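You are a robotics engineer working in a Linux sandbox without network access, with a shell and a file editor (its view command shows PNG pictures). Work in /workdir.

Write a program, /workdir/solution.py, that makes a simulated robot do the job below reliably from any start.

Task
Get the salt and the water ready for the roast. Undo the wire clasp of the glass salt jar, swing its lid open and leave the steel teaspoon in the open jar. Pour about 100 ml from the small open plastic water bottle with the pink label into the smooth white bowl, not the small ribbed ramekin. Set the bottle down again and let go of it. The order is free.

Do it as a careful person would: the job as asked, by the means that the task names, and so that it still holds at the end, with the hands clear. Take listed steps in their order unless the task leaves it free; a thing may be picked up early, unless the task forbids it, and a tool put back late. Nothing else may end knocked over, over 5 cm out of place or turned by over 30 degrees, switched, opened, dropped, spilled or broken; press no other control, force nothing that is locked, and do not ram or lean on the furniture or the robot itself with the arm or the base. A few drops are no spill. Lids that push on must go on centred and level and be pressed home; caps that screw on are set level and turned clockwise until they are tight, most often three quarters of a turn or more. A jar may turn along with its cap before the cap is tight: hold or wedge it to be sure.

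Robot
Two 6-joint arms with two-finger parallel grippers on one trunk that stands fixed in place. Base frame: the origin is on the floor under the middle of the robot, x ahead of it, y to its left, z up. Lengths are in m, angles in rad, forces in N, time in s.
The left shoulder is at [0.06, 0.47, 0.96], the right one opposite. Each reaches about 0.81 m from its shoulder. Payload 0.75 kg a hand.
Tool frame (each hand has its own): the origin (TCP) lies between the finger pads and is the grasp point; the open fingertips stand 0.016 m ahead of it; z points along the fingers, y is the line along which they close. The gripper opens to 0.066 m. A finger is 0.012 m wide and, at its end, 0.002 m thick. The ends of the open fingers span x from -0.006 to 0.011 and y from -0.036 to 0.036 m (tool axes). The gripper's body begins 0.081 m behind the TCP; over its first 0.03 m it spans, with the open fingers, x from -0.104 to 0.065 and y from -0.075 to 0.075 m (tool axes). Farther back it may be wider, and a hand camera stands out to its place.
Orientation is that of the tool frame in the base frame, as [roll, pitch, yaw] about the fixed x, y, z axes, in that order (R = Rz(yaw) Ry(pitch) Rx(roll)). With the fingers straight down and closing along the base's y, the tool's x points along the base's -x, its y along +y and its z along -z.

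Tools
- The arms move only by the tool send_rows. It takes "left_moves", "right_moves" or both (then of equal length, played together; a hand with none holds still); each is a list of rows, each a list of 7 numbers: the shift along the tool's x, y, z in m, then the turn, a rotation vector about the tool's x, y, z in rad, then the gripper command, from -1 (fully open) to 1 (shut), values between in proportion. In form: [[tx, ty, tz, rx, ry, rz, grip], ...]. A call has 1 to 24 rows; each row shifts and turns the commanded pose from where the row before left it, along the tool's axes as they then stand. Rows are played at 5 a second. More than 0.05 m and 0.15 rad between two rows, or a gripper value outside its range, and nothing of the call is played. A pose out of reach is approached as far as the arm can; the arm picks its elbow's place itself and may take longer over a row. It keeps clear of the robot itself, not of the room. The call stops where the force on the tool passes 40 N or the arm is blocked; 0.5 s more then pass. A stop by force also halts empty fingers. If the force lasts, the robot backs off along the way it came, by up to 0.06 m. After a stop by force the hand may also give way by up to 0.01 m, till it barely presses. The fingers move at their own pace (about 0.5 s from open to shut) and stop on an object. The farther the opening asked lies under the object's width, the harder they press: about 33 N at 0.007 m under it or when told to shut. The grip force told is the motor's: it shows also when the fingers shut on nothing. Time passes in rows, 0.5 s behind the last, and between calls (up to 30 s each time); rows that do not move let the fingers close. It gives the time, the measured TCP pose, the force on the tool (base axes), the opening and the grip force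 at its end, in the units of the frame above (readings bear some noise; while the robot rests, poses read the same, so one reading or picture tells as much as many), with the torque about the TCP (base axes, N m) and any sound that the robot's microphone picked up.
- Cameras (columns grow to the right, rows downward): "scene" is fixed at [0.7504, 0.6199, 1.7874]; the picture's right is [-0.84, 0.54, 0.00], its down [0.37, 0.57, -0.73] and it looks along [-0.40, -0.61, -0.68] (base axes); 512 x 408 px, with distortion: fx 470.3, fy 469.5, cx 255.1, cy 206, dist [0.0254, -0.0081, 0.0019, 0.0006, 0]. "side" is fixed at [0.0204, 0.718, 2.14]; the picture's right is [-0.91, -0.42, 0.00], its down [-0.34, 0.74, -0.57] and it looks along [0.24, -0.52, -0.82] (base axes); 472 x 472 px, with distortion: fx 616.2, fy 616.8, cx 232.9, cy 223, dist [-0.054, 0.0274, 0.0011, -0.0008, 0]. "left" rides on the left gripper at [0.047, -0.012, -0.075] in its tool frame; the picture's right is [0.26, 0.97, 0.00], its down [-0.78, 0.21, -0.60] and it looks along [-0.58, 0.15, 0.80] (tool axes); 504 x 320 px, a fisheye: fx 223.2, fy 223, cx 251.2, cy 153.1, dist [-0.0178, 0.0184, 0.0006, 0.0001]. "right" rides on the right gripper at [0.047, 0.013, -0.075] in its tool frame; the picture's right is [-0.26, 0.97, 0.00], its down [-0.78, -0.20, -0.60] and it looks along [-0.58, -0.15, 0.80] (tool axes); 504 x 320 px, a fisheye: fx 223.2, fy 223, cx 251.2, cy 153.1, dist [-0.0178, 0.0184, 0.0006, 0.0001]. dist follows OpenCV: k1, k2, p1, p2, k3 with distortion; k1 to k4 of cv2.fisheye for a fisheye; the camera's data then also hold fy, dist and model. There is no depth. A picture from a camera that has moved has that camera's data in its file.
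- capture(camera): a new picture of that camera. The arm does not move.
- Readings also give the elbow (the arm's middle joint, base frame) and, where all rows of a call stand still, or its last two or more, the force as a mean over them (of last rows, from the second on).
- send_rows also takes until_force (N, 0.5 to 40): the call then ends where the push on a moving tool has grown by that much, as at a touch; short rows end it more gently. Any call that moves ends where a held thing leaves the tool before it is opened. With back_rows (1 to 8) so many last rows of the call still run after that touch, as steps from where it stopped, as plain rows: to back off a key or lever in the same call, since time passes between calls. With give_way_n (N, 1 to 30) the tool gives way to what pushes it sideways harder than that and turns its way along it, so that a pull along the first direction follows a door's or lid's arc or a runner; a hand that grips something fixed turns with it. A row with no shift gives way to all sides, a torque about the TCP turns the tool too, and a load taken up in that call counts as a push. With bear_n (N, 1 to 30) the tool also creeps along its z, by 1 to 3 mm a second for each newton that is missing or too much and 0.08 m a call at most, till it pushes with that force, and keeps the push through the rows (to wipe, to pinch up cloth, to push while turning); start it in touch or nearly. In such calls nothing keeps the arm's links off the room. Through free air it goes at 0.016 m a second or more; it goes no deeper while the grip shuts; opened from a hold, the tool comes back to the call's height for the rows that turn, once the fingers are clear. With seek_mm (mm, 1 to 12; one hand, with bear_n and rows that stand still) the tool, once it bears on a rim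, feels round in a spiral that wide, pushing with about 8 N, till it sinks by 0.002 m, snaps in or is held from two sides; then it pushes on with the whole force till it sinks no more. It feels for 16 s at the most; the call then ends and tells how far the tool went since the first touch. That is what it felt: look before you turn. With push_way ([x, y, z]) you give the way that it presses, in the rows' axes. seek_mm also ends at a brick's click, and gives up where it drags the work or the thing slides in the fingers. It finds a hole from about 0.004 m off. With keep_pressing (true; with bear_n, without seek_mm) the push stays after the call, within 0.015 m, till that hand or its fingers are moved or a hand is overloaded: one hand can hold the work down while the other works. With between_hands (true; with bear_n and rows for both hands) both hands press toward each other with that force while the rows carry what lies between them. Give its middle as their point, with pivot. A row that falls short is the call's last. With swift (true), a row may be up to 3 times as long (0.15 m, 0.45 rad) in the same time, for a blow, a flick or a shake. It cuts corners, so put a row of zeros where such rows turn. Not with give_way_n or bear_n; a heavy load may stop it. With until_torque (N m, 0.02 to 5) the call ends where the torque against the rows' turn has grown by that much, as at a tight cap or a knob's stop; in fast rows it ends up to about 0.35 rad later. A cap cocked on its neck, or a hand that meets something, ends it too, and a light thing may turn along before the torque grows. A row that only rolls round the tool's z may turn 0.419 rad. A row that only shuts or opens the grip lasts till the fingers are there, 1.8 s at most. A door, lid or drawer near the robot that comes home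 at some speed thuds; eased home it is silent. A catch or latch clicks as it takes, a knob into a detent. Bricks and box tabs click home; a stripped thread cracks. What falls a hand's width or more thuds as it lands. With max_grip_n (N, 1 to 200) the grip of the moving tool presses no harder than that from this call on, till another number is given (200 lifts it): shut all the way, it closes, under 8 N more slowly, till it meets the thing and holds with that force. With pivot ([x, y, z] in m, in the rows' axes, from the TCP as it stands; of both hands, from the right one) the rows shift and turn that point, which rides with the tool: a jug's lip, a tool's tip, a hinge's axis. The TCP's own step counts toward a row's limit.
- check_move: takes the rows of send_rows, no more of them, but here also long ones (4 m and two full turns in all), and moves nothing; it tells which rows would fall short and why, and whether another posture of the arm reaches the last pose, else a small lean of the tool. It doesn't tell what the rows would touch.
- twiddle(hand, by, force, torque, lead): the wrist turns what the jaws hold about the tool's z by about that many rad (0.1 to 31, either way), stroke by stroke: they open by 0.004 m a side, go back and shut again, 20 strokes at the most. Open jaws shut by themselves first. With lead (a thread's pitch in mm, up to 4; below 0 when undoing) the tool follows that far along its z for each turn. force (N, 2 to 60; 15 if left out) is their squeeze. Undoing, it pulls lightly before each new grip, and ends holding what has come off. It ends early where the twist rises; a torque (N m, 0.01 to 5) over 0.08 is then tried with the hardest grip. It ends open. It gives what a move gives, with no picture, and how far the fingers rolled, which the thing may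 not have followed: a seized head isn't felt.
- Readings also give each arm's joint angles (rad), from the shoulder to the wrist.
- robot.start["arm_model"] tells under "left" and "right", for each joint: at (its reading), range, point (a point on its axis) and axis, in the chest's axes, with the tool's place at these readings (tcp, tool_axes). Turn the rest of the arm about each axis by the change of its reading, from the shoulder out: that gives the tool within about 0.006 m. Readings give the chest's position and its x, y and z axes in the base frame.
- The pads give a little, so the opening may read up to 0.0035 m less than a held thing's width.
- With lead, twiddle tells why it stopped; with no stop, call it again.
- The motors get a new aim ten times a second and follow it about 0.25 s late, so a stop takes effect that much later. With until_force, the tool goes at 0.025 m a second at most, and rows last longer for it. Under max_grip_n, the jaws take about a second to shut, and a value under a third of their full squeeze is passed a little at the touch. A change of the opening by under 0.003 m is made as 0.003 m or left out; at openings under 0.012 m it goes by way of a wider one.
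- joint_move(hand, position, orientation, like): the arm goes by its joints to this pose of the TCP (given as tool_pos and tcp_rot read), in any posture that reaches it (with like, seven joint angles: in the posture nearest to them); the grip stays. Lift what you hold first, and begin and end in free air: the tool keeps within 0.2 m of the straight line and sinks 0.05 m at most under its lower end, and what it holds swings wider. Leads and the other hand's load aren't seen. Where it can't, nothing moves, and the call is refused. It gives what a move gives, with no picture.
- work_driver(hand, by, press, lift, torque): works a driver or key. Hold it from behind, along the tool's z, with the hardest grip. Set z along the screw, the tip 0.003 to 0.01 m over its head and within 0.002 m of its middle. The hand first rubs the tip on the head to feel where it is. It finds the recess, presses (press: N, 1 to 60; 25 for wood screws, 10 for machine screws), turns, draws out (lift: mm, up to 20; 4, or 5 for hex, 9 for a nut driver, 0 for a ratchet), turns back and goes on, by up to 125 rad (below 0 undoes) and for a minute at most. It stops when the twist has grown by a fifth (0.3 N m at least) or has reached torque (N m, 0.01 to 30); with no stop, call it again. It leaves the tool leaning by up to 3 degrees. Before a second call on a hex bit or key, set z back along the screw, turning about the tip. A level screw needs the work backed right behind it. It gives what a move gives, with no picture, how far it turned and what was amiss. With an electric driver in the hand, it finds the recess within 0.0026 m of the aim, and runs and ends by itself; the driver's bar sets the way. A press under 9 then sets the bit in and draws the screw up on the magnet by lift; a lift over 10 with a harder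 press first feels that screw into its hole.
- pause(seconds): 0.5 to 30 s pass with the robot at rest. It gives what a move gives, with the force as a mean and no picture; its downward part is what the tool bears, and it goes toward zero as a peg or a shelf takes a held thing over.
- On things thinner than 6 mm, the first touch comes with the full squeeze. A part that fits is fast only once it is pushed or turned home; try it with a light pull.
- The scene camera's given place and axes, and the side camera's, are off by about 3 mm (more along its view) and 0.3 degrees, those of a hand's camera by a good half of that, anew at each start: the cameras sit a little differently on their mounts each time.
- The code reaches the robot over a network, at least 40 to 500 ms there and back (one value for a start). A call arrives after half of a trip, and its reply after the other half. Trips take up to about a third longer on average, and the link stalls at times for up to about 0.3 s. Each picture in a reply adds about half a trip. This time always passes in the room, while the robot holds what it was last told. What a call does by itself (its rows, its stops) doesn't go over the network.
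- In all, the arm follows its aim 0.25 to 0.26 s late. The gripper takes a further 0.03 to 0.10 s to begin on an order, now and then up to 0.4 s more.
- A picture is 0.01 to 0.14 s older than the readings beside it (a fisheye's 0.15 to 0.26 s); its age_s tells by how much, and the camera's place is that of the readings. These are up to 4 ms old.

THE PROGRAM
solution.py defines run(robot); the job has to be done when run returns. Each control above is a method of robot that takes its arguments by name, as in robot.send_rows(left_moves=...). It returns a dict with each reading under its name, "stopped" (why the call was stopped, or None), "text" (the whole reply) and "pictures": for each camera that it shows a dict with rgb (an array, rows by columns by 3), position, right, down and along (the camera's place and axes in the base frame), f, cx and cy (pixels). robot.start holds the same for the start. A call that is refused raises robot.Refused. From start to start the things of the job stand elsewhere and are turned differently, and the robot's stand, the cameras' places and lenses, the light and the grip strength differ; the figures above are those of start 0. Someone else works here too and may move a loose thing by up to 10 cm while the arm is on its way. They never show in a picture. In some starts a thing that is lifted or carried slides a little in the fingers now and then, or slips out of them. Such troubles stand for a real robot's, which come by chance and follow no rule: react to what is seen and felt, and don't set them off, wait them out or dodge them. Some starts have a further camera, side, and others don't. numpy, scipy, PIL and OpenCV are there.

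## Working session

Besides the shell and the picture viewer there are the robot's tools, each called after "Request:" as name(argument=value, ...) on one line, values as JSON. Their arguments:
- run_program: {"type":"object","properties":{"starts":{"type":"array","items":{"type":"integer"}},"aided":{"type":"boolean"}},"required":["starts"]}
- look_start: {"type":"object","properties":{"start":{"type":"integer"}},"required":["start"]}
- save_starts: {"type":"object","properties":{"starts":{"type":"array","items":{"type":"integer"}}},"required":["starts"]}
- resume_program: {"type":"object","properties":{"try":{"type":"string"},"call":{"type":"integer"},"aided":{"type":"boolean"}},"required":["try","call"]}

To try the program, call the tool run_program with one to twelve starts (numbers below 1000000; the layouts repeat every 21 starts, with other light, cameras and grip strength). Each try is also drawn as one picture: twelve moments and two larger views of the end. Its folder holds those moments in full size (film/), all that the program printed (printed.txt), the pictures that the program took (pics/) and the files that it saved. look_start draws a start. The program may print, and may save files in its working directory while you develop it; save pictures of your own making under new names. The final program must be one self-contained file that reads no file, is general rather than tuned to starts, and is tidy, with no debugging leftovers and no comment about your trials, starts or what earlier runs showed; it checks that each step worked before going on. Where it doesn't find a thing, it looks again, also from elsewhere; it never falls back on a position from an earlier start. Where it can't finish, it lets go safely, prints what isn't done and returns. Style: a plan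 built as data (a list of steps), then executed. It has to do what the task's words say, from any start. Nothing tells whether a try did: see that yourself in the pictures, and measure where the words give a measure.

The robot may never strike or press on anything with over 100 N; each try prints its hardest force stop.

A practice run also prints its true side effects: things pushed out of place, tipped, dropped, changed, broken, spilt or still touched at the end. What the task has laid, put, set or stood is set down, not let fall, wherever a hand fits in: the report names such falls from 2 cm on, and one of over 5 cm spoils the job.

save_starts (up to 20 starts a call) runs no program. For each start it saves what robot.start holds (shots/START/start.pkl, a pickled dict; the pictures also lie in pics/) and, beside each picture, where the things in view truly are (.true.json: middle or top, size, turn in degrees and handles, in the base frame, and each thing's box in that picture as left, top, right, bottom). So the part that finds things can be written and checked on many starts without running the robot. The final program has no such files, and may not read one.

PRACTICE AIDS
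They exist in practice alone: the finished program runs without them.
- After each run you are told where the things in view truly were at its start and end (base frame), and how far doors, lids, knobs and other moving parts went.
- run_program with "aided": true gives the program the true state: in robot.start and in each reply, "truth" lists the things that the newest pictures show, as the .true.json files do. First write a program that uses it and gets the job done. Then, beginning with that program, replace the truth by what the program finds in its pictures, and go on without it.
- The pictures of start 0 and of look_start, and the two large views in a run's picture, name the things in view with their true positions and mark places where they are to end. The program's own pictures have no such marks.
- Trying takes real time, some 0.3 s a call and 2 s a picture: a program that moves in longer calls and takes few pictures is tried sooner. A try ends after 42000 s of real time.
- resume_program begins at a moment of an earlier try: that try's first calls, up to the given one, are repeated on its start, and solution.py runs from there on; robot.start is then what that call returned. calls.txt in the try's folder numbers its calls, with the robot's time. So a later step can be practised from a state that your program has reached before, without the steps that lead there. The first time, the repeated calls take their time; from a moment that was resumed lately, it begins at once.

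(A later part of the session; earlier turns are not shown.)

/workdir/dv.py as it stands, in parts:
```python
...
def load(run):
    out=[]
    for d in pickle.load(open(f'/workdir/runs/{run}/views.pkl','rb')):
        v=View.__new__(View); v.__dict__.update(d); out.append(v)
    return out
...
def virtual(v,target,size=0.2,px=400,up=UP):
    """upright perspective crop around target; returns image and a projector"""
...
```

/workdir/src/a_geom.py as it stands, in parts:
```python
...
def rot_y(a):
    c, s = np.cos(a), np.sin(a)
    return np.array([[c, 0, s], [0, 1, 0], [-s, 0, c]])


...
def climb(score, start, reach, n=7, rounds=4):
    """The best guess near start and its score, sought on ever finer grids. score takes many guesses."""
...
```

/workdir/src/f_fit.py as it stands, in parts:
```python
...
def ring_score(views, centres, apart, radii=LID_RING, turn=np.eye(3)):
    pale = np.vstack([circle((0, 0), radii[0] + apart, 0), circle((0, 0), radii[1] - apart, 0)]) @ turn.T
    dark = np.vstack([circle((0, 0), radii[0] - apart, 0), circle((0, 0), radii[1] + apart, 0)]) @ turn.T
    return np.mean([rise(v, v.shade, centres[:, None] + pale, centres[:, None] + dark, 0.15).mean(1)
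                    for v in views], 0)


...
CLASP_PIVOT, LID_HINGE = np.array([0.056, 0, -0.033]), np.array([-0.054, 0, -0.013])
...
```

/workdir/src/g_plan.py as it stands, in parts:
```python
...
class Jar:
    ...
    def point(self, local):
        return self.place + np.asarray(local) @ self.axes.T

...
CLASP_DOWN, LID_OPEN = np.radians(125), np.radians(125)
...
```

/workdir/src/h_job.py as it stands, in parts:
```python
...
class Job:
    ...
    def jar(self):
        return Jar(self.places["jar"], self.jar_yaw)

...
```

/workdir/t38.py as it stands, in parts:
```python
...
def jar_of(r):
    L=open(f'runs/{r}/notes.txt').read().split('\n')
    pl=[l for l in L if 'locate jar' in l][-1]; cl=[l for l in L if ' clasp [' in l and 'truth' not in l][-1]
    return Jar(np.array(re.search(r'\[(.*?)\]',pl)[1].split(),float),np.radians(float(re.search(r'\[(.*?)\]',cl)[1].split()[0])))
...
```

```bash
cd /workdir; cat src/i_water.py src/j_jar.py src/k_spoon.py src/l_run.py src/dev.py
```

```text
# ---------------------------------------------------------------- the water

WANTED, NEAR_ENOUGH = 100.0, 7.0
SQUEEZES = (18.0, 21.0)  # the thin bottle bears little more
BOTTLE_GAPS, LONGEST_SLIDE = (0.044, 0.059), 0.016
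READING_TILTS = degrees(25, 35, 45, 55)


def other(side):
    return "left" if side == "right" else "right"


def bottle_spots(job):
    """Bare spots for the bottle, each with a cost for standing near the jar, the spoon or the bowl."""
    spots = [at_height(spot, TABLE) for spot in bare_spots(job.overview, 0.042)]
    spoon = job.places["spoon"][:3] + np.outer([-0.055, -0.02, 0.02, 0.055], heading(job.places["spoon"][3]))
    others = np.vstack([v for k, v in job.room.things.items() if k not in ("bottle", "counter")]
                       + [posts(spoon, 0.015, TABLE + 0.2)])
    room = [apart(np.array([[*spot[:2], TABLE + 0.04, LABEL_RADIUS]]), others) for spot in spots]
    return [(20 * max(0.1 - r, 0), spot) for r, spot in zip(room, spots) if r > 0.016]


def plan_water(job):
    """The arm and the tilt of its grip for pouring, and a spot if the other arm is to stand the bottle there first."""
    foot = job.places["bottle"]

    @functools.cache
    def pouring(side, tilt):
        return plan_pour(job.room, side, job.places["bowl"], held_at(tilt)).cost

    @functools.cache
    def taking(side, tilt, *spot):
        return plan_bottle(job.room, side, np.array(spot), held_at(tilt)).cost

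    def judge(how):
        side, tilt, spot = how
        stages = [(side, tilt, *foot)] if spot is None else [
            (other(side), GRIP_TILTS[1], *foot), (other(side), GRIP_TILTS[1], *spot), (side, tilt, *spot)]
        cost = pouring(side, tilt)
        for stage in stages:
            cost += taking(*stage) if cost < np.inf else 0
        return cost, stages

    spots = [(0.0, None)] + [(0.6 + 0.2 * cost + np.linalg.norm(spot - foot), spot) for cost, spot in bottle_spots(job)]
    return cheapest([(cost + abs(tilt - GRIP_TILTS[1]), (side, tilt, spot))
                     for side in job.arms for tilt in GRIP_TILTS for cost, spot in spots], judge)


def see_bottle(job):
    """See how the bottle sits in the hand now. Returns the picture and the fit."""
    view = job.arm.look()
    view.free[:] = 1
    held, score = fit_held(view, job.held)
    note("held", held.foot, held.axis, score)
    if score < 0.25 or job.arm.read("finger_gap") < BOTTLE_GAPS[0]:
        raise Trouble("the bottle has slipped")
    job.held = middle_of([held])
    return view, held


def middle_of(fits):
    """The usual seat of the bottle in these fits, square to the fingers."""
    axis = unit(np.median([held.axis for held in fits], 0) * [1, 0, 1])
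    middle = np.median([held.foot + GRIP_HEIGHT * held.axis for held in fits], 0)
    return Held(middle - GRIP_HEIGHT * axis, axis)


def has_slid(held):
    return -held.foot @ held.axis > GRIP_HEIGHT + LONGEST_SLIDE


def grasp_bottle(job, tilt, squeeze):
    arm, held = job.arm, held_at(tilt)
    job.locate("bottle")
    plan = need(plan_bottle(job.room, arm.side, job.places["bottle"], held), "take the bottle")
    job.go(plan.path[0])
    for stage, reach in ((0, 0.016), (1, 0.006)):
        arm.move(*bottle_poses(held, job.places["bottle"], plan.how)[stage], step=0.012)
        foot, score = fit_bottle([arm.look()], job.places["bottle"], reach)
        note("bottle at hand", stage, foot, score)
        if score < 0.3:
            raise Trouble("the bottle is no longer where it was seen")
        job.put("bottle", foot)
    if job.home is None:
        job.home = foot
    _, (p, axes), raised = bottle_poses(held, foot, plan.how)
    arm.settle(p, axes)
    gap = arm.set_grip(SHUT, 8, max_grip_n=squeeze)
    note("gap", gap, arm.read("grasp_force"))
    if not BOTTLE_GAPS[0] < gap < BOTTLE_GAPS[1]:
        raise Trouble("the fingers have not got the bottle")
    p, axes = arm.pose()
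    job.load, job.held = "bottle", Held((foot - p) @ axes * [1, 0, 1], unit(axes[2] * [1, 0, 1]))
    del job.room.things["bottle"]
    for pose in between(arm.target(), raised, 0.026, 1.0):
        arm.move(*pose, step=0.006, within=0.004)
        if has_slid(see_bottle(job)[1]):
            return False
    if arm.pose()[0][2] < raised[0][2] - 0.02:
        lower_bottle(job, foot - 0.035 * heading(plan.how))
        raise Trouble("the arm cannot lift the bottle so far out")
    return True


def take_bottle(job, side, tilt):
    job.use(side)
    for squeeze in SQUEEZES:
        if grasp_bottle(job, tilt, max(squeeze, job.squeeze)):
            return
        job.squeeze = SQUEEZES[-1]
        lower_bottle(job, job.places["bottle"])
    raise Trouble("the bottle slides in the fingers")


def lower_bottle(job, foot):
    """From just over this spot, set the bottle on the counter, let go and see that it stands."""
    arm = job.arm
    azimuth = bearing(arm.target()[1][:, 2])
    (back, axes), (p, _), _ = bottle_poses(job.held, foot, azimuth)
    arm.follow([(p + 0.006 * UP, axes)], step=0.008)
    arm.learn()
    arm.follow([(p - 0.002 * UP, axes)], step=0.003, rest=2)
    arm.set_grip(OPEN, 5)
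    job.load = None
    job.put("bottle", foot)
    job.sighted.pop("bottle", None)
    arm.move(back, axes, step=0.012, within=0.004)
    foot, score = fit_bottle([arm.look()], foot, 0.016)
    note("stood", foot, score)
    if score < 0.3:
        raise Trouble("the bottle does not stand where it was set down")
    job.put("bottle", foot)


def stand_bottle(job, foot):
    plan = need(plan_bottle(job.room, job.arm.side, foot, job.held), "set the bottle down")
    job.go(plan.path[-1])
    for height in (0.04, 0.02):
        job.arm.move(*holding(job.held, foot + height * UP, rot_z(plan.how)), step=0.012, within=0.003)
        see_bottle(job)
    lower_bottle(job, foot)


def set_bottle_down(job):
    if job.load != "bottle":
        return
    job.keep_track()
    side, spots = job.arm.side, [(0.5 + cost + np.linalg.norm(spot - job.home), spot) for cost, spot in bottle_spots(job)]
    spots.append((0.0, job.home))
    stand_bottle(job, need(cheapest(spots, lambda spot: plan_bottle(job.room, side, spot, job.held)[:2]),
                           "set the bottle down").how)


def fetch_bottle(job):
    """Get the bottle well seated in a hand that can pour from it."""
    if job.load == "bottle":
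        if not has_slid(job.held) and plan_pour(job.room, job.arm.side, job.places["bowl"], job.held).path:
            return
        set_bottle_down(job)
    job.keep_track()
    side, tilt, spot = need(plan_water(job), "take the bottle and pour").how
    note("water plan", side, tilt, spot)
    if spot is not None:
        take_bottle(job, other(side), GRIP_TILTS[1])
        stand_bottle(job, spot)
    job.use(side)
    job.locate("bowl")
    take_bottle(job, side, tilt)


class Pour:
    """The held bottle beside the bowl."""

    def __init__(self, job):
        self.job, self.arm = job, job.arm
        job.keep_track()
        plan = need(plan_pour(job.room, self.arm.side, job.places["bowl"], job.held), "pour")
        note("pour", plan.cost, plan.how, np.min(plan.path, 0)[2])
        job.go(plan.path[0])
        self.how = plan.how
        self.check()

    def check(self):
        if "bowl" in self.job.keep_track():
            raise Trouble("the bowl has been moved")
        if has_slid(self.job.held):
            raise Trouble("the bottle has slid in the fingers")

    def tilt_at(self, axes):
        return np.arccos(np.clip(axes[2] @ self.job.held.axis, -1, 1))

    def tip(self, tilt, **pace):
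        start = self.tilt_at(self.arm.target()[1])
        tilts = np.linspace(start, tilt, 2 + int(abs(tilt - start) / 0.15))[1:]
        stopped = self.arm.follow([pour_pose(self.job.held, self.job.places["bowl"], self.how, t) for t in tilts], **pace)
        if stopped:
            raise Trouble(f"the pouring hand was stopped: {stopped}")

    def measure(self, tilts, least=VOLUMES[0], most=VOLUMES[-1]):
        """The millilitres in the bottle, from its water line at several tilts."""
        lines = []
        for series in (tilts, tilts[::-1] + 0.08, tilts - 0.09):
            seen = []
            for tilt in series:
                self.tip(tilt, rest=4)
                self.arm.learn()
                seen.append(see_bottle(self.job))
            self.job.held = usual = middle_of([held for _, held in seen])
            lines += [water_line(view, usual if abs((held.foot - usual.foot) @ usual.axis) < 0.004 else held, far)
                      for view, held in seen for far in (False, True)]
            volume, margin = water_volume(lines, least, most)
            note("water", volume, margin, [water_volume([line], least, most)[0] for line in lines])
            if margin > 0.07:
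                break
        if margin < 0.02:
            raise Trouble("the water line does not show")
        return volume

    def let_run(self, onset, tilt):
        """Tip slowly from where the water nears the lip, hold, and tip back. Returns the tool's axes when tipped."""
        self.tip(onset - 0.1)
        self.arm.learn()
        self.tip(tilt, turn=0.012)
        axes = self.arm.target()[1]
        self.arm.play([], rest=24)
        note("tipped", np.degrees([tilt, self.tilt_at(self.arm.pose()[1])]))
        self.tip(READING_TILTS[-1])
        return axes


def pour_water(job):
    """Pour in stages, each aimed by the water line that the last one left."""
    fetch_bottle(job)
    pour = Pour(job)
    try:
        left = pour.measure(READING_TILTS)
        job.full = job.full or left
        goal, lag = job.full - WANTED, -0.01
        for _ in range(5):
            if left < goal + NEAR_ENOUGH:
                break
            pour.check()
            tilt = min(tilt_keeping(goal) + lag, STEEPEST_POUR)
            axes = pour.let_run(tilt_keeping(left), tilt)
            left = pour.measure(READING_TILTS[::-1], water_kept(tilt + 0.09), min(left + 8, water_kept(tilt - 0.11)))
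            lag = np.clip(pour.tilt_at(axes) - tilt_keeping(left), -0.07, 0.08)
    finally:
        if job.arm.read("finger_gap") > BOTTLE_GAPS[0]:
            pour.tip(0.0)
    job.poured = job.full - left
    note("POURED", job.full, left, job.poured)
    if job.poured < WANTED - 2 * NEAR_ENOUGH:
        raise Trouble(f"only {job.poured:.0f} ml have run out")


# ---------------------------------------------------------------- the jar

def best_arm(job, planner):
    """The side whose arm does a move best."""
    plans = {side: planner(side) for side in job.arms}
    side = min(plans, key=lambda s: plans[s].cost + 0.3 * (s != job.arm.side))
    note("arms", {s: (p.cost, p.how) for s, p in plans.items()})
    return side, plans[side]


def read_clasp(views, jar):
    """The clasp's bearing and angle, and how clearly it shows."""
    (yaw, angle), score = climb(lambda g: clasp_score(views, jar.place, *g.T), [jar.yaw, 1.3], [0.2, 1.3], (11, 41), 2)
    return yaw, angle, score


def study_jar(job):
    """Fit the shut jar and its clasp in close views from the working hand."""
    views = job.locate("jar")
    if job.jar_yaw is None:
        yaw, score, rival = fit_clasp(views, job.places["jar"])
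        note("clasp yaw", np.degrees(yaw), score, rival)
        job.jar_yaw = yaw
    top = job.jar.point(CLASP_PIVOT + [0.015, 0, 0.015])
    front = np.degrees(wrap(job.jar_yaw - bearing(SHOULDER[job.arm.side] - top)))
    views += job.views_of(top, 0.17, [(50, front - 60), (50, front + 60)])
    job.jar_yaw, job.clasp, score = read_clasp(views, job.jar)
    note("clasp", np.degrees([job.jar_yaw, job.clasp]), score)
    job.put("jar", job.places["jar"])


def ready_at_jar(job, planner, what):
    """Bring the arm that does a move best to know the jar closely. Returns its plan."""
    side, _ = best_arm(job, planner)
    if side != job.arm.side:
        job.use(side)
        study_jar(job)
    return need(planner(side), what)


def spread_clasp(job):
    """Wedge the shut fingertips between lid and clasp and open them, so that the jar takes no push."""
    plan = ready_at_jar(job, lambda side: plan_spread(job.room, side, job.jar), "reach the clasp")
    arm = job.arm
    job.go(plan.path[0])
    wedge, spread, off = spread_poses(job.jar, *plan.how)
    arm.settle(*wedge[0])
    place, score = fit_jar([arm.look()], job.places["jar"], 0.008)
    note("jar at hand", place, score, place - job.places["jar"])
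    arm.set_grip(SHUT, 5, max_grip_n=200)
    arm.move(*wedge[1], step=0.01, within=0.0008)
    arm.follow(wedge[2:], step=0.004, rest=2)
    note("wedged", arm.pose()[0] - wedge[-1][0], arm.read("contact_force"), arm.reply["stopped"])
    for gap, pose in zip(SPREAD_GAPS, spread):
        arm.grip = opening(gap)
        arm.follow([pose], rest=3)
        note("spread", arm.read("finger_gap"), arm.pose()[0] - pose[0], arm.read("contact_force"), arm.reply["stopped"])
    arm.move(*off[0], step=0.012, within=0.005)


def sweep_clasp(job):
    """Push the loose clasp down, out of the lid's way."""
    plan = ready_at_jar(job, lambda side: plan_sweep(job.room, side, job.jar, job.clasp - 0.45), "push the clasp down")
    arm = job.arm
    job.go(plan.path[0])
    above, *arc, off, away = sweep_poses(job.jar, *plan.how)
    arm.set_grip(SHUT, 5)
    arm.settle(*above)
    arm.move(*arc[0], step=0.008)
    arm.follow(arc[1:], step=0.005)
    note("swept", arm.pose()[0] - arc[-1][0], arm.read("contact_force"), arm.reply["stopped"])
    arm.follow([off, away], step=0.01)


def undo_clasp(job):
    job.use(min(job.arms, key=lambda side: np.linalg.norm(job.places["jar"] - SHOULDER[side])))
    study_jar(job)
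    if job.clasp < np.radians(40):
        spread_clasp(job)
        study_jar(job)
    if job.clasp < np.radians(40):
        raise Trouble("the clasp is still shut")
    if job.clasp < np.radians(95):
        sweep_clasp(job)
        study_jar(job)


def open_lid(job):
    plan = ready_at_jar(job, lambda side: plan_hook(job.room, side, job.jar), "reach the lid")
    arm = job.arm
    job.go(plan.path[0])
    enter, lift, leave = hook_poses(job.jar, *plan.how)
    arm.settle(*enter[0])
    place, score = fit_jar([arm.look()], job.places["jar"], 0.008)
    note("jar at hand", place, score, place - job.places["jar"])
    arm.set_grip(opening(HOOK_GAP))
    arm.move(*enter[1], step=0.01, within=0.0008)
    arm.follow(enter[2:], step=0.005)
    note("under", arm.pose()[0] - enter[-1][0], arm.read("contact_force"), arm.reply["stopped"])
    arm.follow(lift, step=0.008, turn=0.07, rest=3)
    note("lifted", arm.pose()[0] - lift[-1][0], arm.read("contact_force"), arm.reply["stopped"])
    arm.follow(leave, step=0.01)
    job.lid = LID_OPEN
    job.put("jar", job.places["jar"])
    arm.set_grip(OPEN)
    for v in job.views_of(job.jar.point(MOUTH), 0.22, KINDS["jar"].directions): v.tag='open'
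    job.park()
    for v in job.fixed_views(): v.tag='open'


# ---------------------------------------------------------------- the spoon

def take_spoon(job, how, path):
    arm, spoon = job.arm, job.places["spoon"]
    job.go(path[0])
    arm.settle(*pinch_poses(spoon, *how)[0])
    place, score = fit_spoon([arm.look()], spoon, 0.006)
    note("spoon at hand", place, score, place - spoon)
    spoon = place
    over, (p, axes), raised = pinch_poses(spoon, *how)
    arm.set_grip(opening(SPOON_GAP))
    arm.move(p + 0.008 * UP, axes, step=0.01, within=0.0008)
    arm.follow([(p - 0.002 * UP, axes)], step=0.003, rest=2)
    note("down", arm.pose()[0] - p, arm.read("contact_force"), arm.reply["stopped"])
    gap = arm.set_grip(SHUT, 6, max_grip_n=200)
    job.load, job.held = "spoon", spoon_in_hand(spoon, arm.pose())
    arm.move(*raised, step=0.01, within=0.005)
    note("gap", gap, arm.read("finger_gap"))
    arm.look().tag='spoon held'


def stand_spoon(job):
    side, _ = best_arm(job, lambda side: plan_pinch(job.room, side, job.places["spoon"], job.jar))
    arm = job.use(side)
    for v in job.views_of(job.jar.point(MOUTH), 0.22, KINDS["jar"].directions): v.tag='open'
    job.locate("spoon")
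    plan = need(plan_pinch(job.room, side, job.places["spoon"], job.jar), "take the spoon")
    take_spoon(job, plan.how, plan.path)
    plan = need(plan_stand(job.room, side, job.jar, job.held), "stand the spoon in the jar")
    note("stand", plan.cost, plan.how)
    job.go(plan.path[0])
    (over, mouth, down), away = stand_poses(job.held, job.jar, *plan.how)
    arm.settle(*over)
    arm.look().tag='spoon over'
    arm.move(*mouth, step=0.01)
    arm.follow([down], step=0.005, rest=2)
    note("in", arm.pose()[0] - down[0], arm.read("contact_force"), arm.reply["stopped"])
    arm.look().tag='spoon in'
    arm.set_grip(opening(LET_GO_GAP), 5)
    job.load = None
    arm.move(*away, step=0.01, within=0.005)
    job.room.things["spoon"] = posts(job.places["jar"], 0.08, job.places["jar"][2] + 0.05)
    arm.set_grip(OPEN)
    for v in job.views_of(job.jar.point(MOUTH), 0.25, KINDS["jar"].directions): v.tag='spoon stood'


# ---------------------------------------------------------------- the plan

def clear_hands(job):
    job.park()


Step = collections.namedtuple("Step", "name do tries needs")
PLAN = [
    Step("look round the counter", look_round, 2, None),
    Step("pour 100 ml of water into the white bowl", pour_water, 4, look_round),
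    Step("set the bottle down", set_bottle_down, 3, look_round),
    Step("undo the clasp", undo_clasp, 1, look_round),
    Step("swing the lid open", open_lid, 1, undo_clasp),
    Step("leave the teaspoon in the jar", stand_spoon, 1, open_lid),
    Step("take the hands away", clear_hands, 2, None),
]


def recover(job):
    """After trouble: know what the hand still holds, and draw it back."""
    arm = job.arm
    if job.load and arm.read("finger_gap") < {"bottle": 0.02, "spoon": 0.002}[job.load]:
        job.load = None
    if job.load is None:
        arm.set_grip(OPEN if arm.read("finger_gap") > 0.04 else min(arm.grip, opening(SPOON_GAP)))
    job.back_off()


def run(robot):
    job, done = Job(robot), {None}
    for step in PLAN:
        trouble = "an earlier step is not done"
        for _ in range(step.tries if step.needs in done else 0):
            try:
                note("STEP", step.name)
                step.do(job)
                done.add(step.do)
                break
            except (Trouble, robot.Refused) as error:
                trouble = error
                note("TROUBLE", error)
                recover(job)
        if step.do not in done:
            print(f"Not done: {step.name} ({trouble}).")


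# ================= DEV HOOKS (never in the final file)
import pickle, time, traceback
np.set_printoptions(precision=4, suppress=True, linewidth=200)
LOG=[]; FORCES=[]; TR={}; NOTES=[]; CALLS=[0]; SIM=[0]
NAMES={'salt jar':'jar','water bottle':'bottle','white bowl':'bowl','teaspoon':'spoon','wire clasp':'clasp','salt jar lid':'lid'}
def fmt(x):
    if isinstance(x,(float,np.floating)): return '%.3f'%x
    if isinstance(x,np.ndarray): return '['+' '.join('%.4g'%round(float(v),4) for v in x.ravel())+']'
    if isinstance(x,dict): return '{'+' '.join(f'{k}:{fmt(v)}' for k,v in x.items())+'}'
    if isinstance(x,(tuple,list)): return '('+' '.join(fmt(v) for v in x)+')'
    return str(x)
def note(*a): NOTES.append('%d v%d t%.0f '%(CALLS[0],len(LOG),SIM[0])+' '.join(fmt(x) for x in a))
class Spy:
    def __init__(s,robot): s.r=robot; s.start=robot.start; s.Refused=robot.Refused; s.see(robot.start)
    def see(s,rep):
        SIM[0]=rep.get('time',SIM[0])
        for t in rep.get('truth') or []:
            n=NAMES.get(t['name'])
            if n:
                now=np.array([*t['centre'],t.get('yaw') or 0,t.get('tilt') or 0]) if n not in('clasp','lid') else np.array([float(t['now'])])
                if n not in TR or (np.abs(now-TR[n])>([.002,.002,.002,3,2] if len(now)>1 else 2)).any():
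                    if not(n=='bottle' and now[2]>.98): note('   truth',n,now)
                    TR[n]=now
    def __getattr__(s,k):
        f=getattr(s.r,k)
        def call(**kw):
            try: rep=f(**kw)
            except s.Refused as e: note('   REFUSED',k,str(e)[:150]); raise
            CALLS[0]+=1; s.see(rep)
            if 'left_joint angles' in rep:
                for side in('left','right'):
                    if kw.get('hand')==side or side+'_moves' in kw: FORCES.append((side,np.delete(np.array(rep[side+'_joint angles']),2)*JOINT_SIGN[side],np.r_[rep[side+'_contact_force'],rep[side+'_moment']],bool(rep['stopped']),rep[side+'_grasp_force'],CALLS[0]))
            if rep.get('stopped'): note('   STOP',rep['stopped'][:70],FORCES[-1][1:3])
            for l in rep['text'].split('\n'):
                if 'heard' in l: note('   ',l)
            return rep
        return call
_vi=View.__init__
def _init(self,*a,**k):
    _vi(self,*a,**k); self.tag=' '.join(x.name for x in traceback.extract_stack()[-7:-1]); self.truth=dict(TR); self.call=CALLS[0]; LOG.append(self)
View.__init__=_init
_run=run
def run(robot):
    t0=time.process_time()
    try: _run(Spy(robot))
    except Exception: NOTES.append(traceback.format_exc()); print(traceback.format_exc()[-600:])
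    note('cpu',time.process_time()-t0)
    open('notes.txt','w').write('\n'.join(NOTES)+'\n')
    pickle.dump(FORCES,open('forces.pkl','wb'))
    pickle.dump([{k:(tuple(x) if isinstance(x,tuple) else x) for k,x in v.__dict__.items() if k not in('shade','colours','pink','wires')} for v in LOG],open('views.pkl','wb'))
```

```bash
cd /workdir; cat dv.py; cat t38.py; cat mk.sh nt.sh; ls runs | tail -40
```

```text
import sys,glob,re
src=''.join(open(f).read() for f in sorted(glob.glob('/workdir/src/[a-y]_*.py')))
exec(compile(src,'src','exec'))
import pickle
from montage import montage
np.set_printoptions(precision=4,suppress=True,linewidth=170)
def load(run):
    out=[]
    for d in pickle.load(open(f'/workdir/runs/{run}/views.pkl','rb')):
        v=View.__new__(View); v.__dict__.update(d); out.append(v)
    return out
def tr(v,name):
    for t in v.truth or []:
        if t['name']==name: return t
def virtual(v,target,size=0.2,px=400,up=UP):
    """upright perspective crop around target; returns image and a projector"""
    z=unit(target-v.p); x=unit(np.cross(z,up)); y=np.cross(z,x); d=np.linalg.norm(target-v.p)
    g=(np.arange(px)-px/2+.5)*size/px
    P=target+g[None,:,None]*x+g[:,None,None]*y
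    u=v.project(P).astype(np.float32)
    im=cv2.remap(np.ascontiguousarray(v.rgb[...,::-1]),u[...,0],u[...,1],cv2.INTER_CUBIC)
    def pr(X):
        w=np.asarray(X)-v.p; return np.stack([w@x,w@y],-1)/(w@z)[...,None]*d*px/size+px/2-.5
    return im,pr
def poly(im,u,col=(0,255,0),closed=True): cv2.polylines(im,[np.int32(u*16)],closed,col,1,cv2.LINE_AA,4)
def dots(im,u,col=(0,0,255),r=2):
    for p in np.reshape(u,(-1,2)): cv2.circle(im,tuple(np.int32(p*16)),r*16,col,-1,cv2.LINE_AA,4)
import json
def pic(run,i):
    f=glob.glob(f'/workdir/runs/{run}/pics/%03d_*.png'%i)[0]; d=json.load(open(f[:-3]+'json')); d['rgb']=cv2.imread(f)[...,::-1]
    return View(d,f[:-4].split('_')[-1])
def shot(s):
    d=pickle.load(open(f'/workdir/shots/{s}/start.pkl','rb')); return {k:View(p,k) for k,p in d['pictures'].items()},d
RUNS=['015_start19']+['016_start%d'%s for s in range(106,116)]
def truths(V):
    T={}
    for v in V:
        for t in v.truth or []: T[t['name']]=t
    return T
def pic_arm(run,i,offset,mount=np.zeros(6),like=None):
    v=pic(run,i); m=1 if v.name=='right' else -1
    C=np.array([[-0.2588*m,0.9659,0],[-0.777,-0.208*m,-0.594],[-0.574,-0.154*m,0.804]]).T; u,_,vt=np.linalg.svd(C); C=u@vt
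    if 'ref' not in pic_arm.__dict__:
        d=shot(0)[1]; pic_arm.ref={}
        for s in('left','right'):
            w=View(d['pictures'][s],s); A=Rotation.from_euler('xyz',d[s+'_tcp_rot']).as_matrix(); pic_arm.ref[s]=((w.p-d[s+'_tool_pos'])@A,A.T@w.axes)
    e,C=pic_arm.ref[v.name]; A=v.axes@C.T; p=v.p-A@e
    v.joints=posture_near(v.name,p,A,np.zeros(6) if like is None else like); v.p,v.axes=true_camera(v,offset,mount); v.tool=forward(v.name,v.joints+offset)
    return v
from dv import *
def jar_of(r):
    L=open(f'runs/{r}/notes.txt').read().split('\n')
    pl=[l for l in L if 'locate jar' in l][-1]; cl=[l for l in L if ' clasp [' in l and 'truth' not in l][-1]
    return Jar(np.array(re.search(r'\[(.*?)\]',pl)[1].split(),float),np.radians(float(re.search(r'\[(.*?)\]',cl)[1].split()[0])))
if __name__=='__main__':
  rows=[]
  for r in sys.argv[1:]:
    V=[v for v in load(r) if v.tag=='open']; jar=jar_of(r); ims=[]
    print(r,[v.name for v in V])
    for v in V[:4]+[v for v in V if v.name=='scene'][:1]:
        im,pr=virtual(v,jar.point([-.04,0,.0]),.24,300)
        ring=jar.point(LID_HINGE+(circle((0,0),.041,-.008,16)-LID_HINGE)@rot_y(-LID_OPEN).T); dots(im,pr(ring),(0,255,0),1)
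        dots(im,pr(jar.point(circle((0,0),.043,-.018,16))),(0,0,255),1); ims.append(im)
    rows.append(np.hstack(ims+[ims[0]*0]*(5-len(ims))))
  cv2.imwrite('v/a.png',np.vstack(rows))
#!/bin/bash
# usage: mk.sh [extra.py] -> solution.py from src modules + dev hooks (+ experiment)
cat src/[a-l]_*.py src/dev.py $1 > solution.py && python3 -c "import ast;ast.parse(open('solution.py').read())"
#!/bin/bash
# nt.sh RUN 'regex' [width]
for d in runs/$1_start*; do echo "== $d"; grep -E "$2" $d/notes.txt | sed 's/: the force on the tool passed its limit a/ FORCE/' | cut -c1-${3:-170}; done
006_start0
007_start0
008_start0
009_start0
010_start0
011_start0
012_start0
013_start14
014_start14
015_start19
016_start105
016_start106
016_start107
016_start108
016_start109
016_start110
016_start111
016_start112
016_start113
016_start114
016_start115
016_start116
017_start14
018_start0
018_start11
018_start17
018_start20
018_start3
018_start7
019_start0
019_start7
020_start0
020_start1
020_start10
020_start16
020_start5
020_start7
021_start1
022_start1
023_start1
```

```bash
cd /workdir; cat > t39.py <<'E'
from t38 import *
# average radial profile of the open lid's ring for a range of offsets
R=['018_start0','018_start3','018_start11','018_start20']
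for r in R:
    V=[v for v in load(r) if v.tag=='open']; jar=jar_of(r); H=[v for v in V if v.fisheye][:4]
    turn=jar.axes@rot_y(-LID_OPEN)
    def sc(g):
        out=[]
        for x,z,a,b in g:
            c=jar.point(LID_HINGE+rot_y(-LID_OPEN)@(np.array([x,0,z])-LID_HINGE))
            out.append(ring_score(H,c[None],.001,(a,b),turn)[0])
        return np.array(out)
    print(r,[v.name for v in V],climb(sc,[0,-.014,.039,.047],[.006,.008,.004,.004],5,4))
    def sc(g):
        return np.array([-ring_score(H,jar.point([0,0,z])[None],.001,(a,b))[0] for z,a,b in g])
    print('   dark mouth',climb(sc,[-.018,.039,.046],[.008,.005,.005],7,3))
    def sc(g):
        return np.array([ring_score(H,jar.point([0,0,z])[None],.001,(a,b))[0] for z,a,b in g])
    print('   pale mouth',climb(sc,[-.018,.039,.046],[.008,.005,.005],7,3))
E
python3 t39.py 2>&1 | head -20 | cut -c1-220
cat > t40.py <<'E'
from t38 import *
rows=[]
for r in ['018_start0','018_start3']:
    V=[v for v in load(r) if v.tag=='open']; jar=jar_of(r)
    rows.append(np.hstack([virtual(v,jar.point([-.03,0,-.01]),.2,500)[0] for v in V[:3]]))
cv2.imwrite('v/a.png',np.vstack(rows))
E
python3 t40.py
```

```text
018_start0 ['right', 'right', 'right', 'right', 'scene', 'side', 'right', 'right', 'right', 'right'] (array([-0.0004, -0.017 ,  0.038 ,  0.0483]), np.float32(0.37342164))
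   dark mouth (array([-0.0171,  0.0425,  0.0453]), np.float32(0.54904604))
   pale mouth (array([-0.0192,  0.0373,  0.043 ]), np.float32(0.40989313))
018_start3 ['left', 'left', 'left', 'left', 'scene', 'side', 'left', 'left', 'left', 'left'] (array([ 0.    , -0.017 ,  0.038 ,  0.0485]), np.float32(0.43495327))
   dark mouth (array([-0.0186,  0.0431,  0.0456]), np.float32(0.5437349))
   pale mouth (array([-0.0192,  0.0353,  0.0432]), np.float32(0.37836203))
018_start11 ['right', 'right', 'right', 'right', 'scene', 'side', 'left', 'left', 'left', 'left'] (array([-0.0008, -0.017 ,  0.039 ,  0.0493]), np.float32(0.2506167))
   dark mouth (array([-0.0192,  0.0434,  0.046 ]), np.float32(0.5102054))
   pale mouth (array([-0.0201,  0.0371,  0.0436]), np.float32(0.39822492))
018_start20 ['left', 'left', 'left', 'left', 'scene', 'side', 'left', 'left', 'left', 'left'] (array([-0.0004, -0.017 ,  0.0385,  0.049 ]), np.float32(0.43664873))
   dark mouth (array([-0.0186,  0.0433,  0.0458]), np.float32(0.58102554))
   pale mouth (array([-0.0195,  0.0366,  0.0436]), np.float32(0.375942))
```

View /workdir/v/a.png

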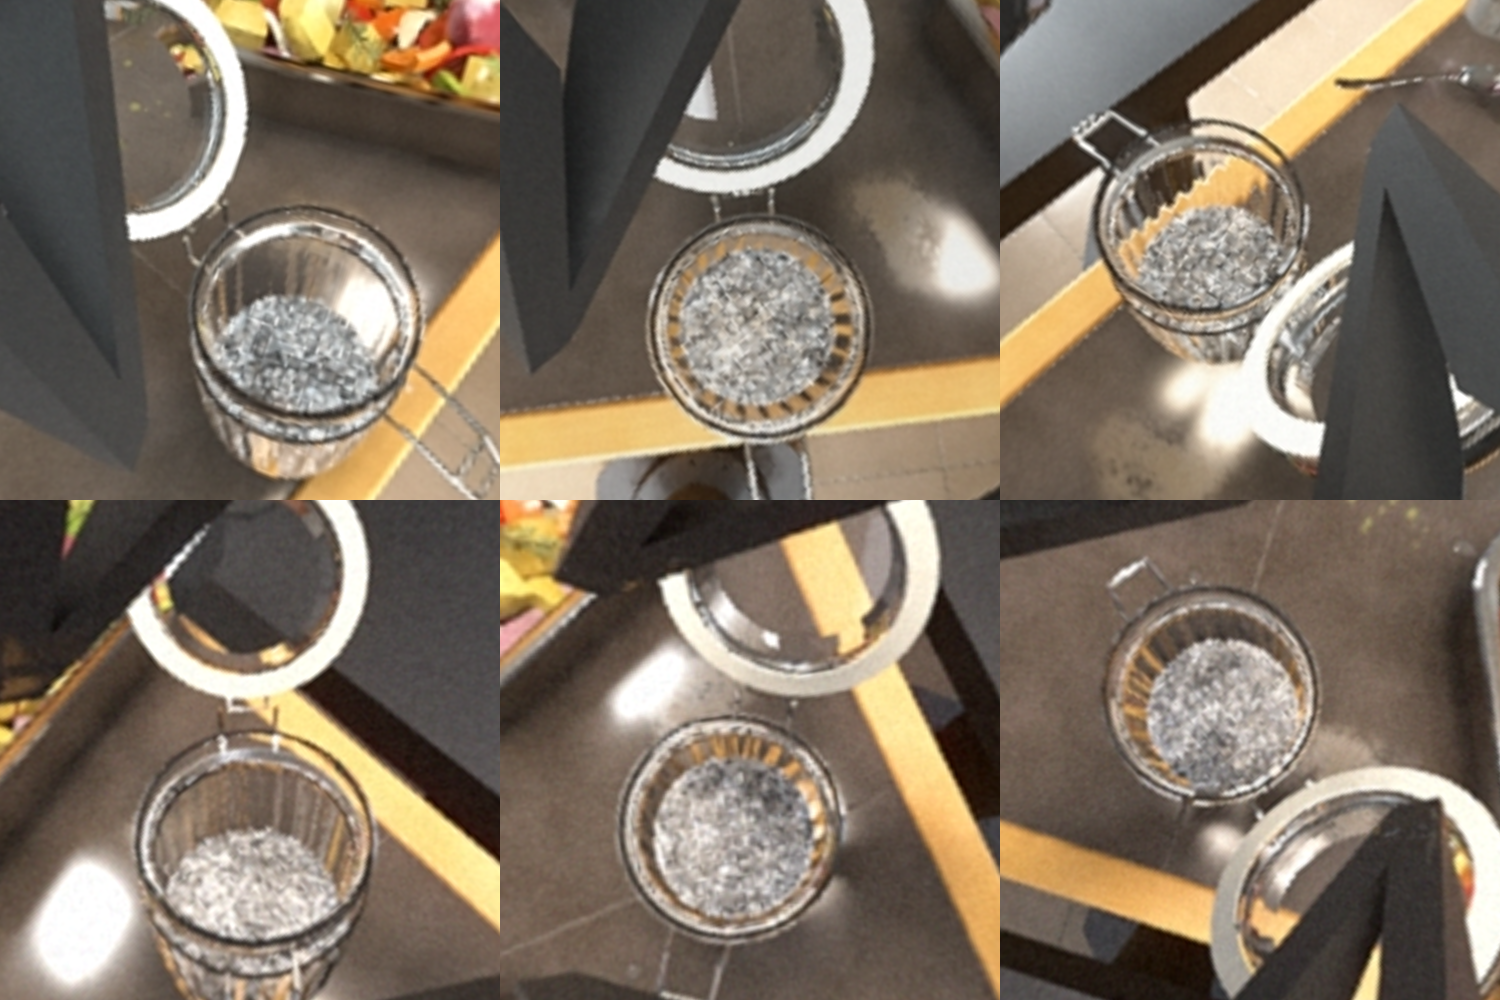

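```bash
cd /workdir; cat > t41.py <<'E'
from t38 import *
rows=[]
for r in ['018_start0','018_start20']:
    V=load(r); jar=jar_of(r)
    rows.append(np.hstack([v.rgb[...,::-1] for v in V if v.tag in('spoon held','spoon over','spoon in')]))
    rows.append(np.hstack([virtual(v,jar.point([0,0,-.02]),.17,378)[0] for v in V if v.tag=='spoon stood']))
cv2.imwrite('v/a.png',np.vstack(rows))
E
python3 t41.py; ./nt.sh 018 'spoon|stand|gap|down|^[0-9]+ v[0-9]+ t[0-9]+ in ' 150 | head -70; cat t28.py
```

```text
== runs/018_start0
0 v0 t0    truth spoon [0.372 0.078 0.897 45 0]
107 v32 t106 gap 0.052
144 v47 t166 STEP set the bottle down
270 v75 t290 STEP leave the teaspoon in the jar
299 v84 t318 locate spoon [0.3763 0.0835 0.8887 0.7929] 0.259
304 v85 t324 spoon at hand [0.3768 0.0828 0.8895 0.7929] 0.416 [0.0005 -0.0008 0.0008 0]
311 v85 t333 down [0.0006 -0.0001 -0.0017] (2.700 4.600 8.400) None
313 v85 t337    truth spoon [0.371 0.078 0.947 45 2]
314 v85 t338    truth spoon [0.369 0.079 0.961 45 1]
314 v85 t338 gap 0.008 0.008
315 v86 t338 stand 0.431 (2.513 0.279 0.000 0.005)
316 v86 t341    truth spoon [0.377 -0.127 1.182 91 58]
318 v86 t342    truth spoon [0.394 -0.157 1.115 138 74]
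320 v86 t344    truth spoon [0.393 -0.159 1.108 143 74]
321 v86 t345    truth spoon [0.395 -0.159 1.108 142 74]
322 v86 t346    truth spoon [0.395 -0.16 1.111 142 74]
324 v87 t349    truth spoon [0.388 -0.154 1.001 140 74]
325 v87 t350    truth spoon [0.389 -0.156 1 143 74]
326 v87 t352    truth spoon [0.387 -0.153 0.972 140 72]
326 v87 t352 in [0.0005 -0.0005 0.0006] (0.400 0.300 5.400) None
328 v88 t354    truth spoon [0.394 -0.158 0.974 140 62]
== runs/018_start11
0 v0 t0    truth spoon [0.361 -0.021 0.897 -160 0]
95 v28 t135 gap 0.053
161 v41 t232 gap 0.051
204 v58 t317 STEP set the bottle down
330 v86 t492 STEP leave the teaspoon in the jar
362 v95 t541 locate spoon [0.367 -0.0195 0.89 3.504] 0.363
376 v96 t563 spoon at hand [0.366 -0.019 0.8943 3.494] 0.450 [-0.001 0.0005 0.0042 -0.01]
383 v96 t576 down [0.0007 -0.0009 0.0029] (19.900 -23.500 7.600) None
384 v96 t579    truth spoon [0.362 -0.025 0.897 -163 5]
387 v96 t584 gap 0.000 0.000
388 v97 t584 stand 1.205 (1.257 0.279 -0.698 0.016)
403 v98 t609 in [-0.0012 -0.0001 0.0127] (4.900 -3.800 4.000) None
== runs/018_start17
0 v0 t0    truth spoon [0.343 0.206 0.897 148 0]
103 v32 t126 gap 0.050
142 v49 t199 STEP set the bottle down
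== runs/018_start20
0 v0 t0    truth spoon [0.424 0.15 0.897 -15 0]
104 v32 t114 gap 0.051
143 v49 t181 STEP set the bottle down
312 v85 t379 STEP leave the teaspoon in the jar
351 v94 t422 locate spoon [0.427 0.1485 0.8893 6.014] 0.286
363 v95 t441 spoon at hand [0.4255 0.149 0.8913 6.024] 0.460 [-0.0015 0.0005 0.002 0.01]
367 v95 t450 down [0.0018 0.0006 0.0005] (1.000 -1.100 11.200) None
368 v95 t452    truth spoon [0.424 0.151 0.897 -16 3]
369 v95 t454    truth spoon [0.423 0.152 0.951 -16 3]
370 v95 t455    truth spoon [0.423 0.15 0.955 -16 2]
370 v95 t455 gap 0.007 0.007
371 v96 t455 stand 0.935 (2.932 0.279 0.000 0.005)
372 v96 t457    truth spoon [0.365 0.206 1.079 -16 2]
374 v96 t459    truth spoon [0.393 0.187 1.163 -13 24]
376 v96 t462    truth spoon [0.381 0.041 1.165 -93 49]
377 v96 t464    truth spoon [0.346 -0.033 1.108 169 73]
379 v96 t465    truth spoon [0.345 -0.032 1.105 166 73]
380 v96 t466    truth spoon [0.346 -0.028 1.118 170 74]
381 v96 t468    truth spoon [0.344 -0.031 1.114 170 73]
382 v96 t469    truth spoon [0.346 -0.029 1.114 169 74]
384 v97 t472    truth spoon [0.338 -0.031 0.994 167 73]
386 v97 t474    truth spoon [0.338 -0.027 0.999 169 73]
387 v97 t475    truth spoon [0.339 -0.031 1.005 172 74]
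388 v97 t476    truth spoon [0.338 -0.028 1.002 168 73]
389 v97 t479    truth spoon [0.335 -0.031 0.978 171 73]
389 v97 t479 in [0.0001 -0.0012 0.0053] (0.900 -1.500 6.100) None
391 v98 t481    truth spoon [0.344 -0.032 0.979 169 61]
== runs/018_start3
0 v0 t0    truth spoon [0.371 0.224 0.897 106 0]
102 v32 t104 gap 0.052
from t23 import *
for s in map(int,sys.argv[1:]):
    room,jar,foot,bowl,sp=world(s); t=time.time(); out='%2d'%s
    jar.furnish(room,CLASP_DOWN,LID_OPEN)
    for side in('left','right'):
        p=plan_pinch(room,side,sp,jar); out+=' | '+side[0]+f(p,3)
        if p.path:
            q=plan_stand(room,side,jar,spoon_in_hand(sp,pinch_poses(sp,*p.how)[1])); out+=' st '+f(q,3)+(' %.3f'%q.how[3] if q.path else '')
    print(out,'%.1fs'%(time.time()-t),flush=True)
```

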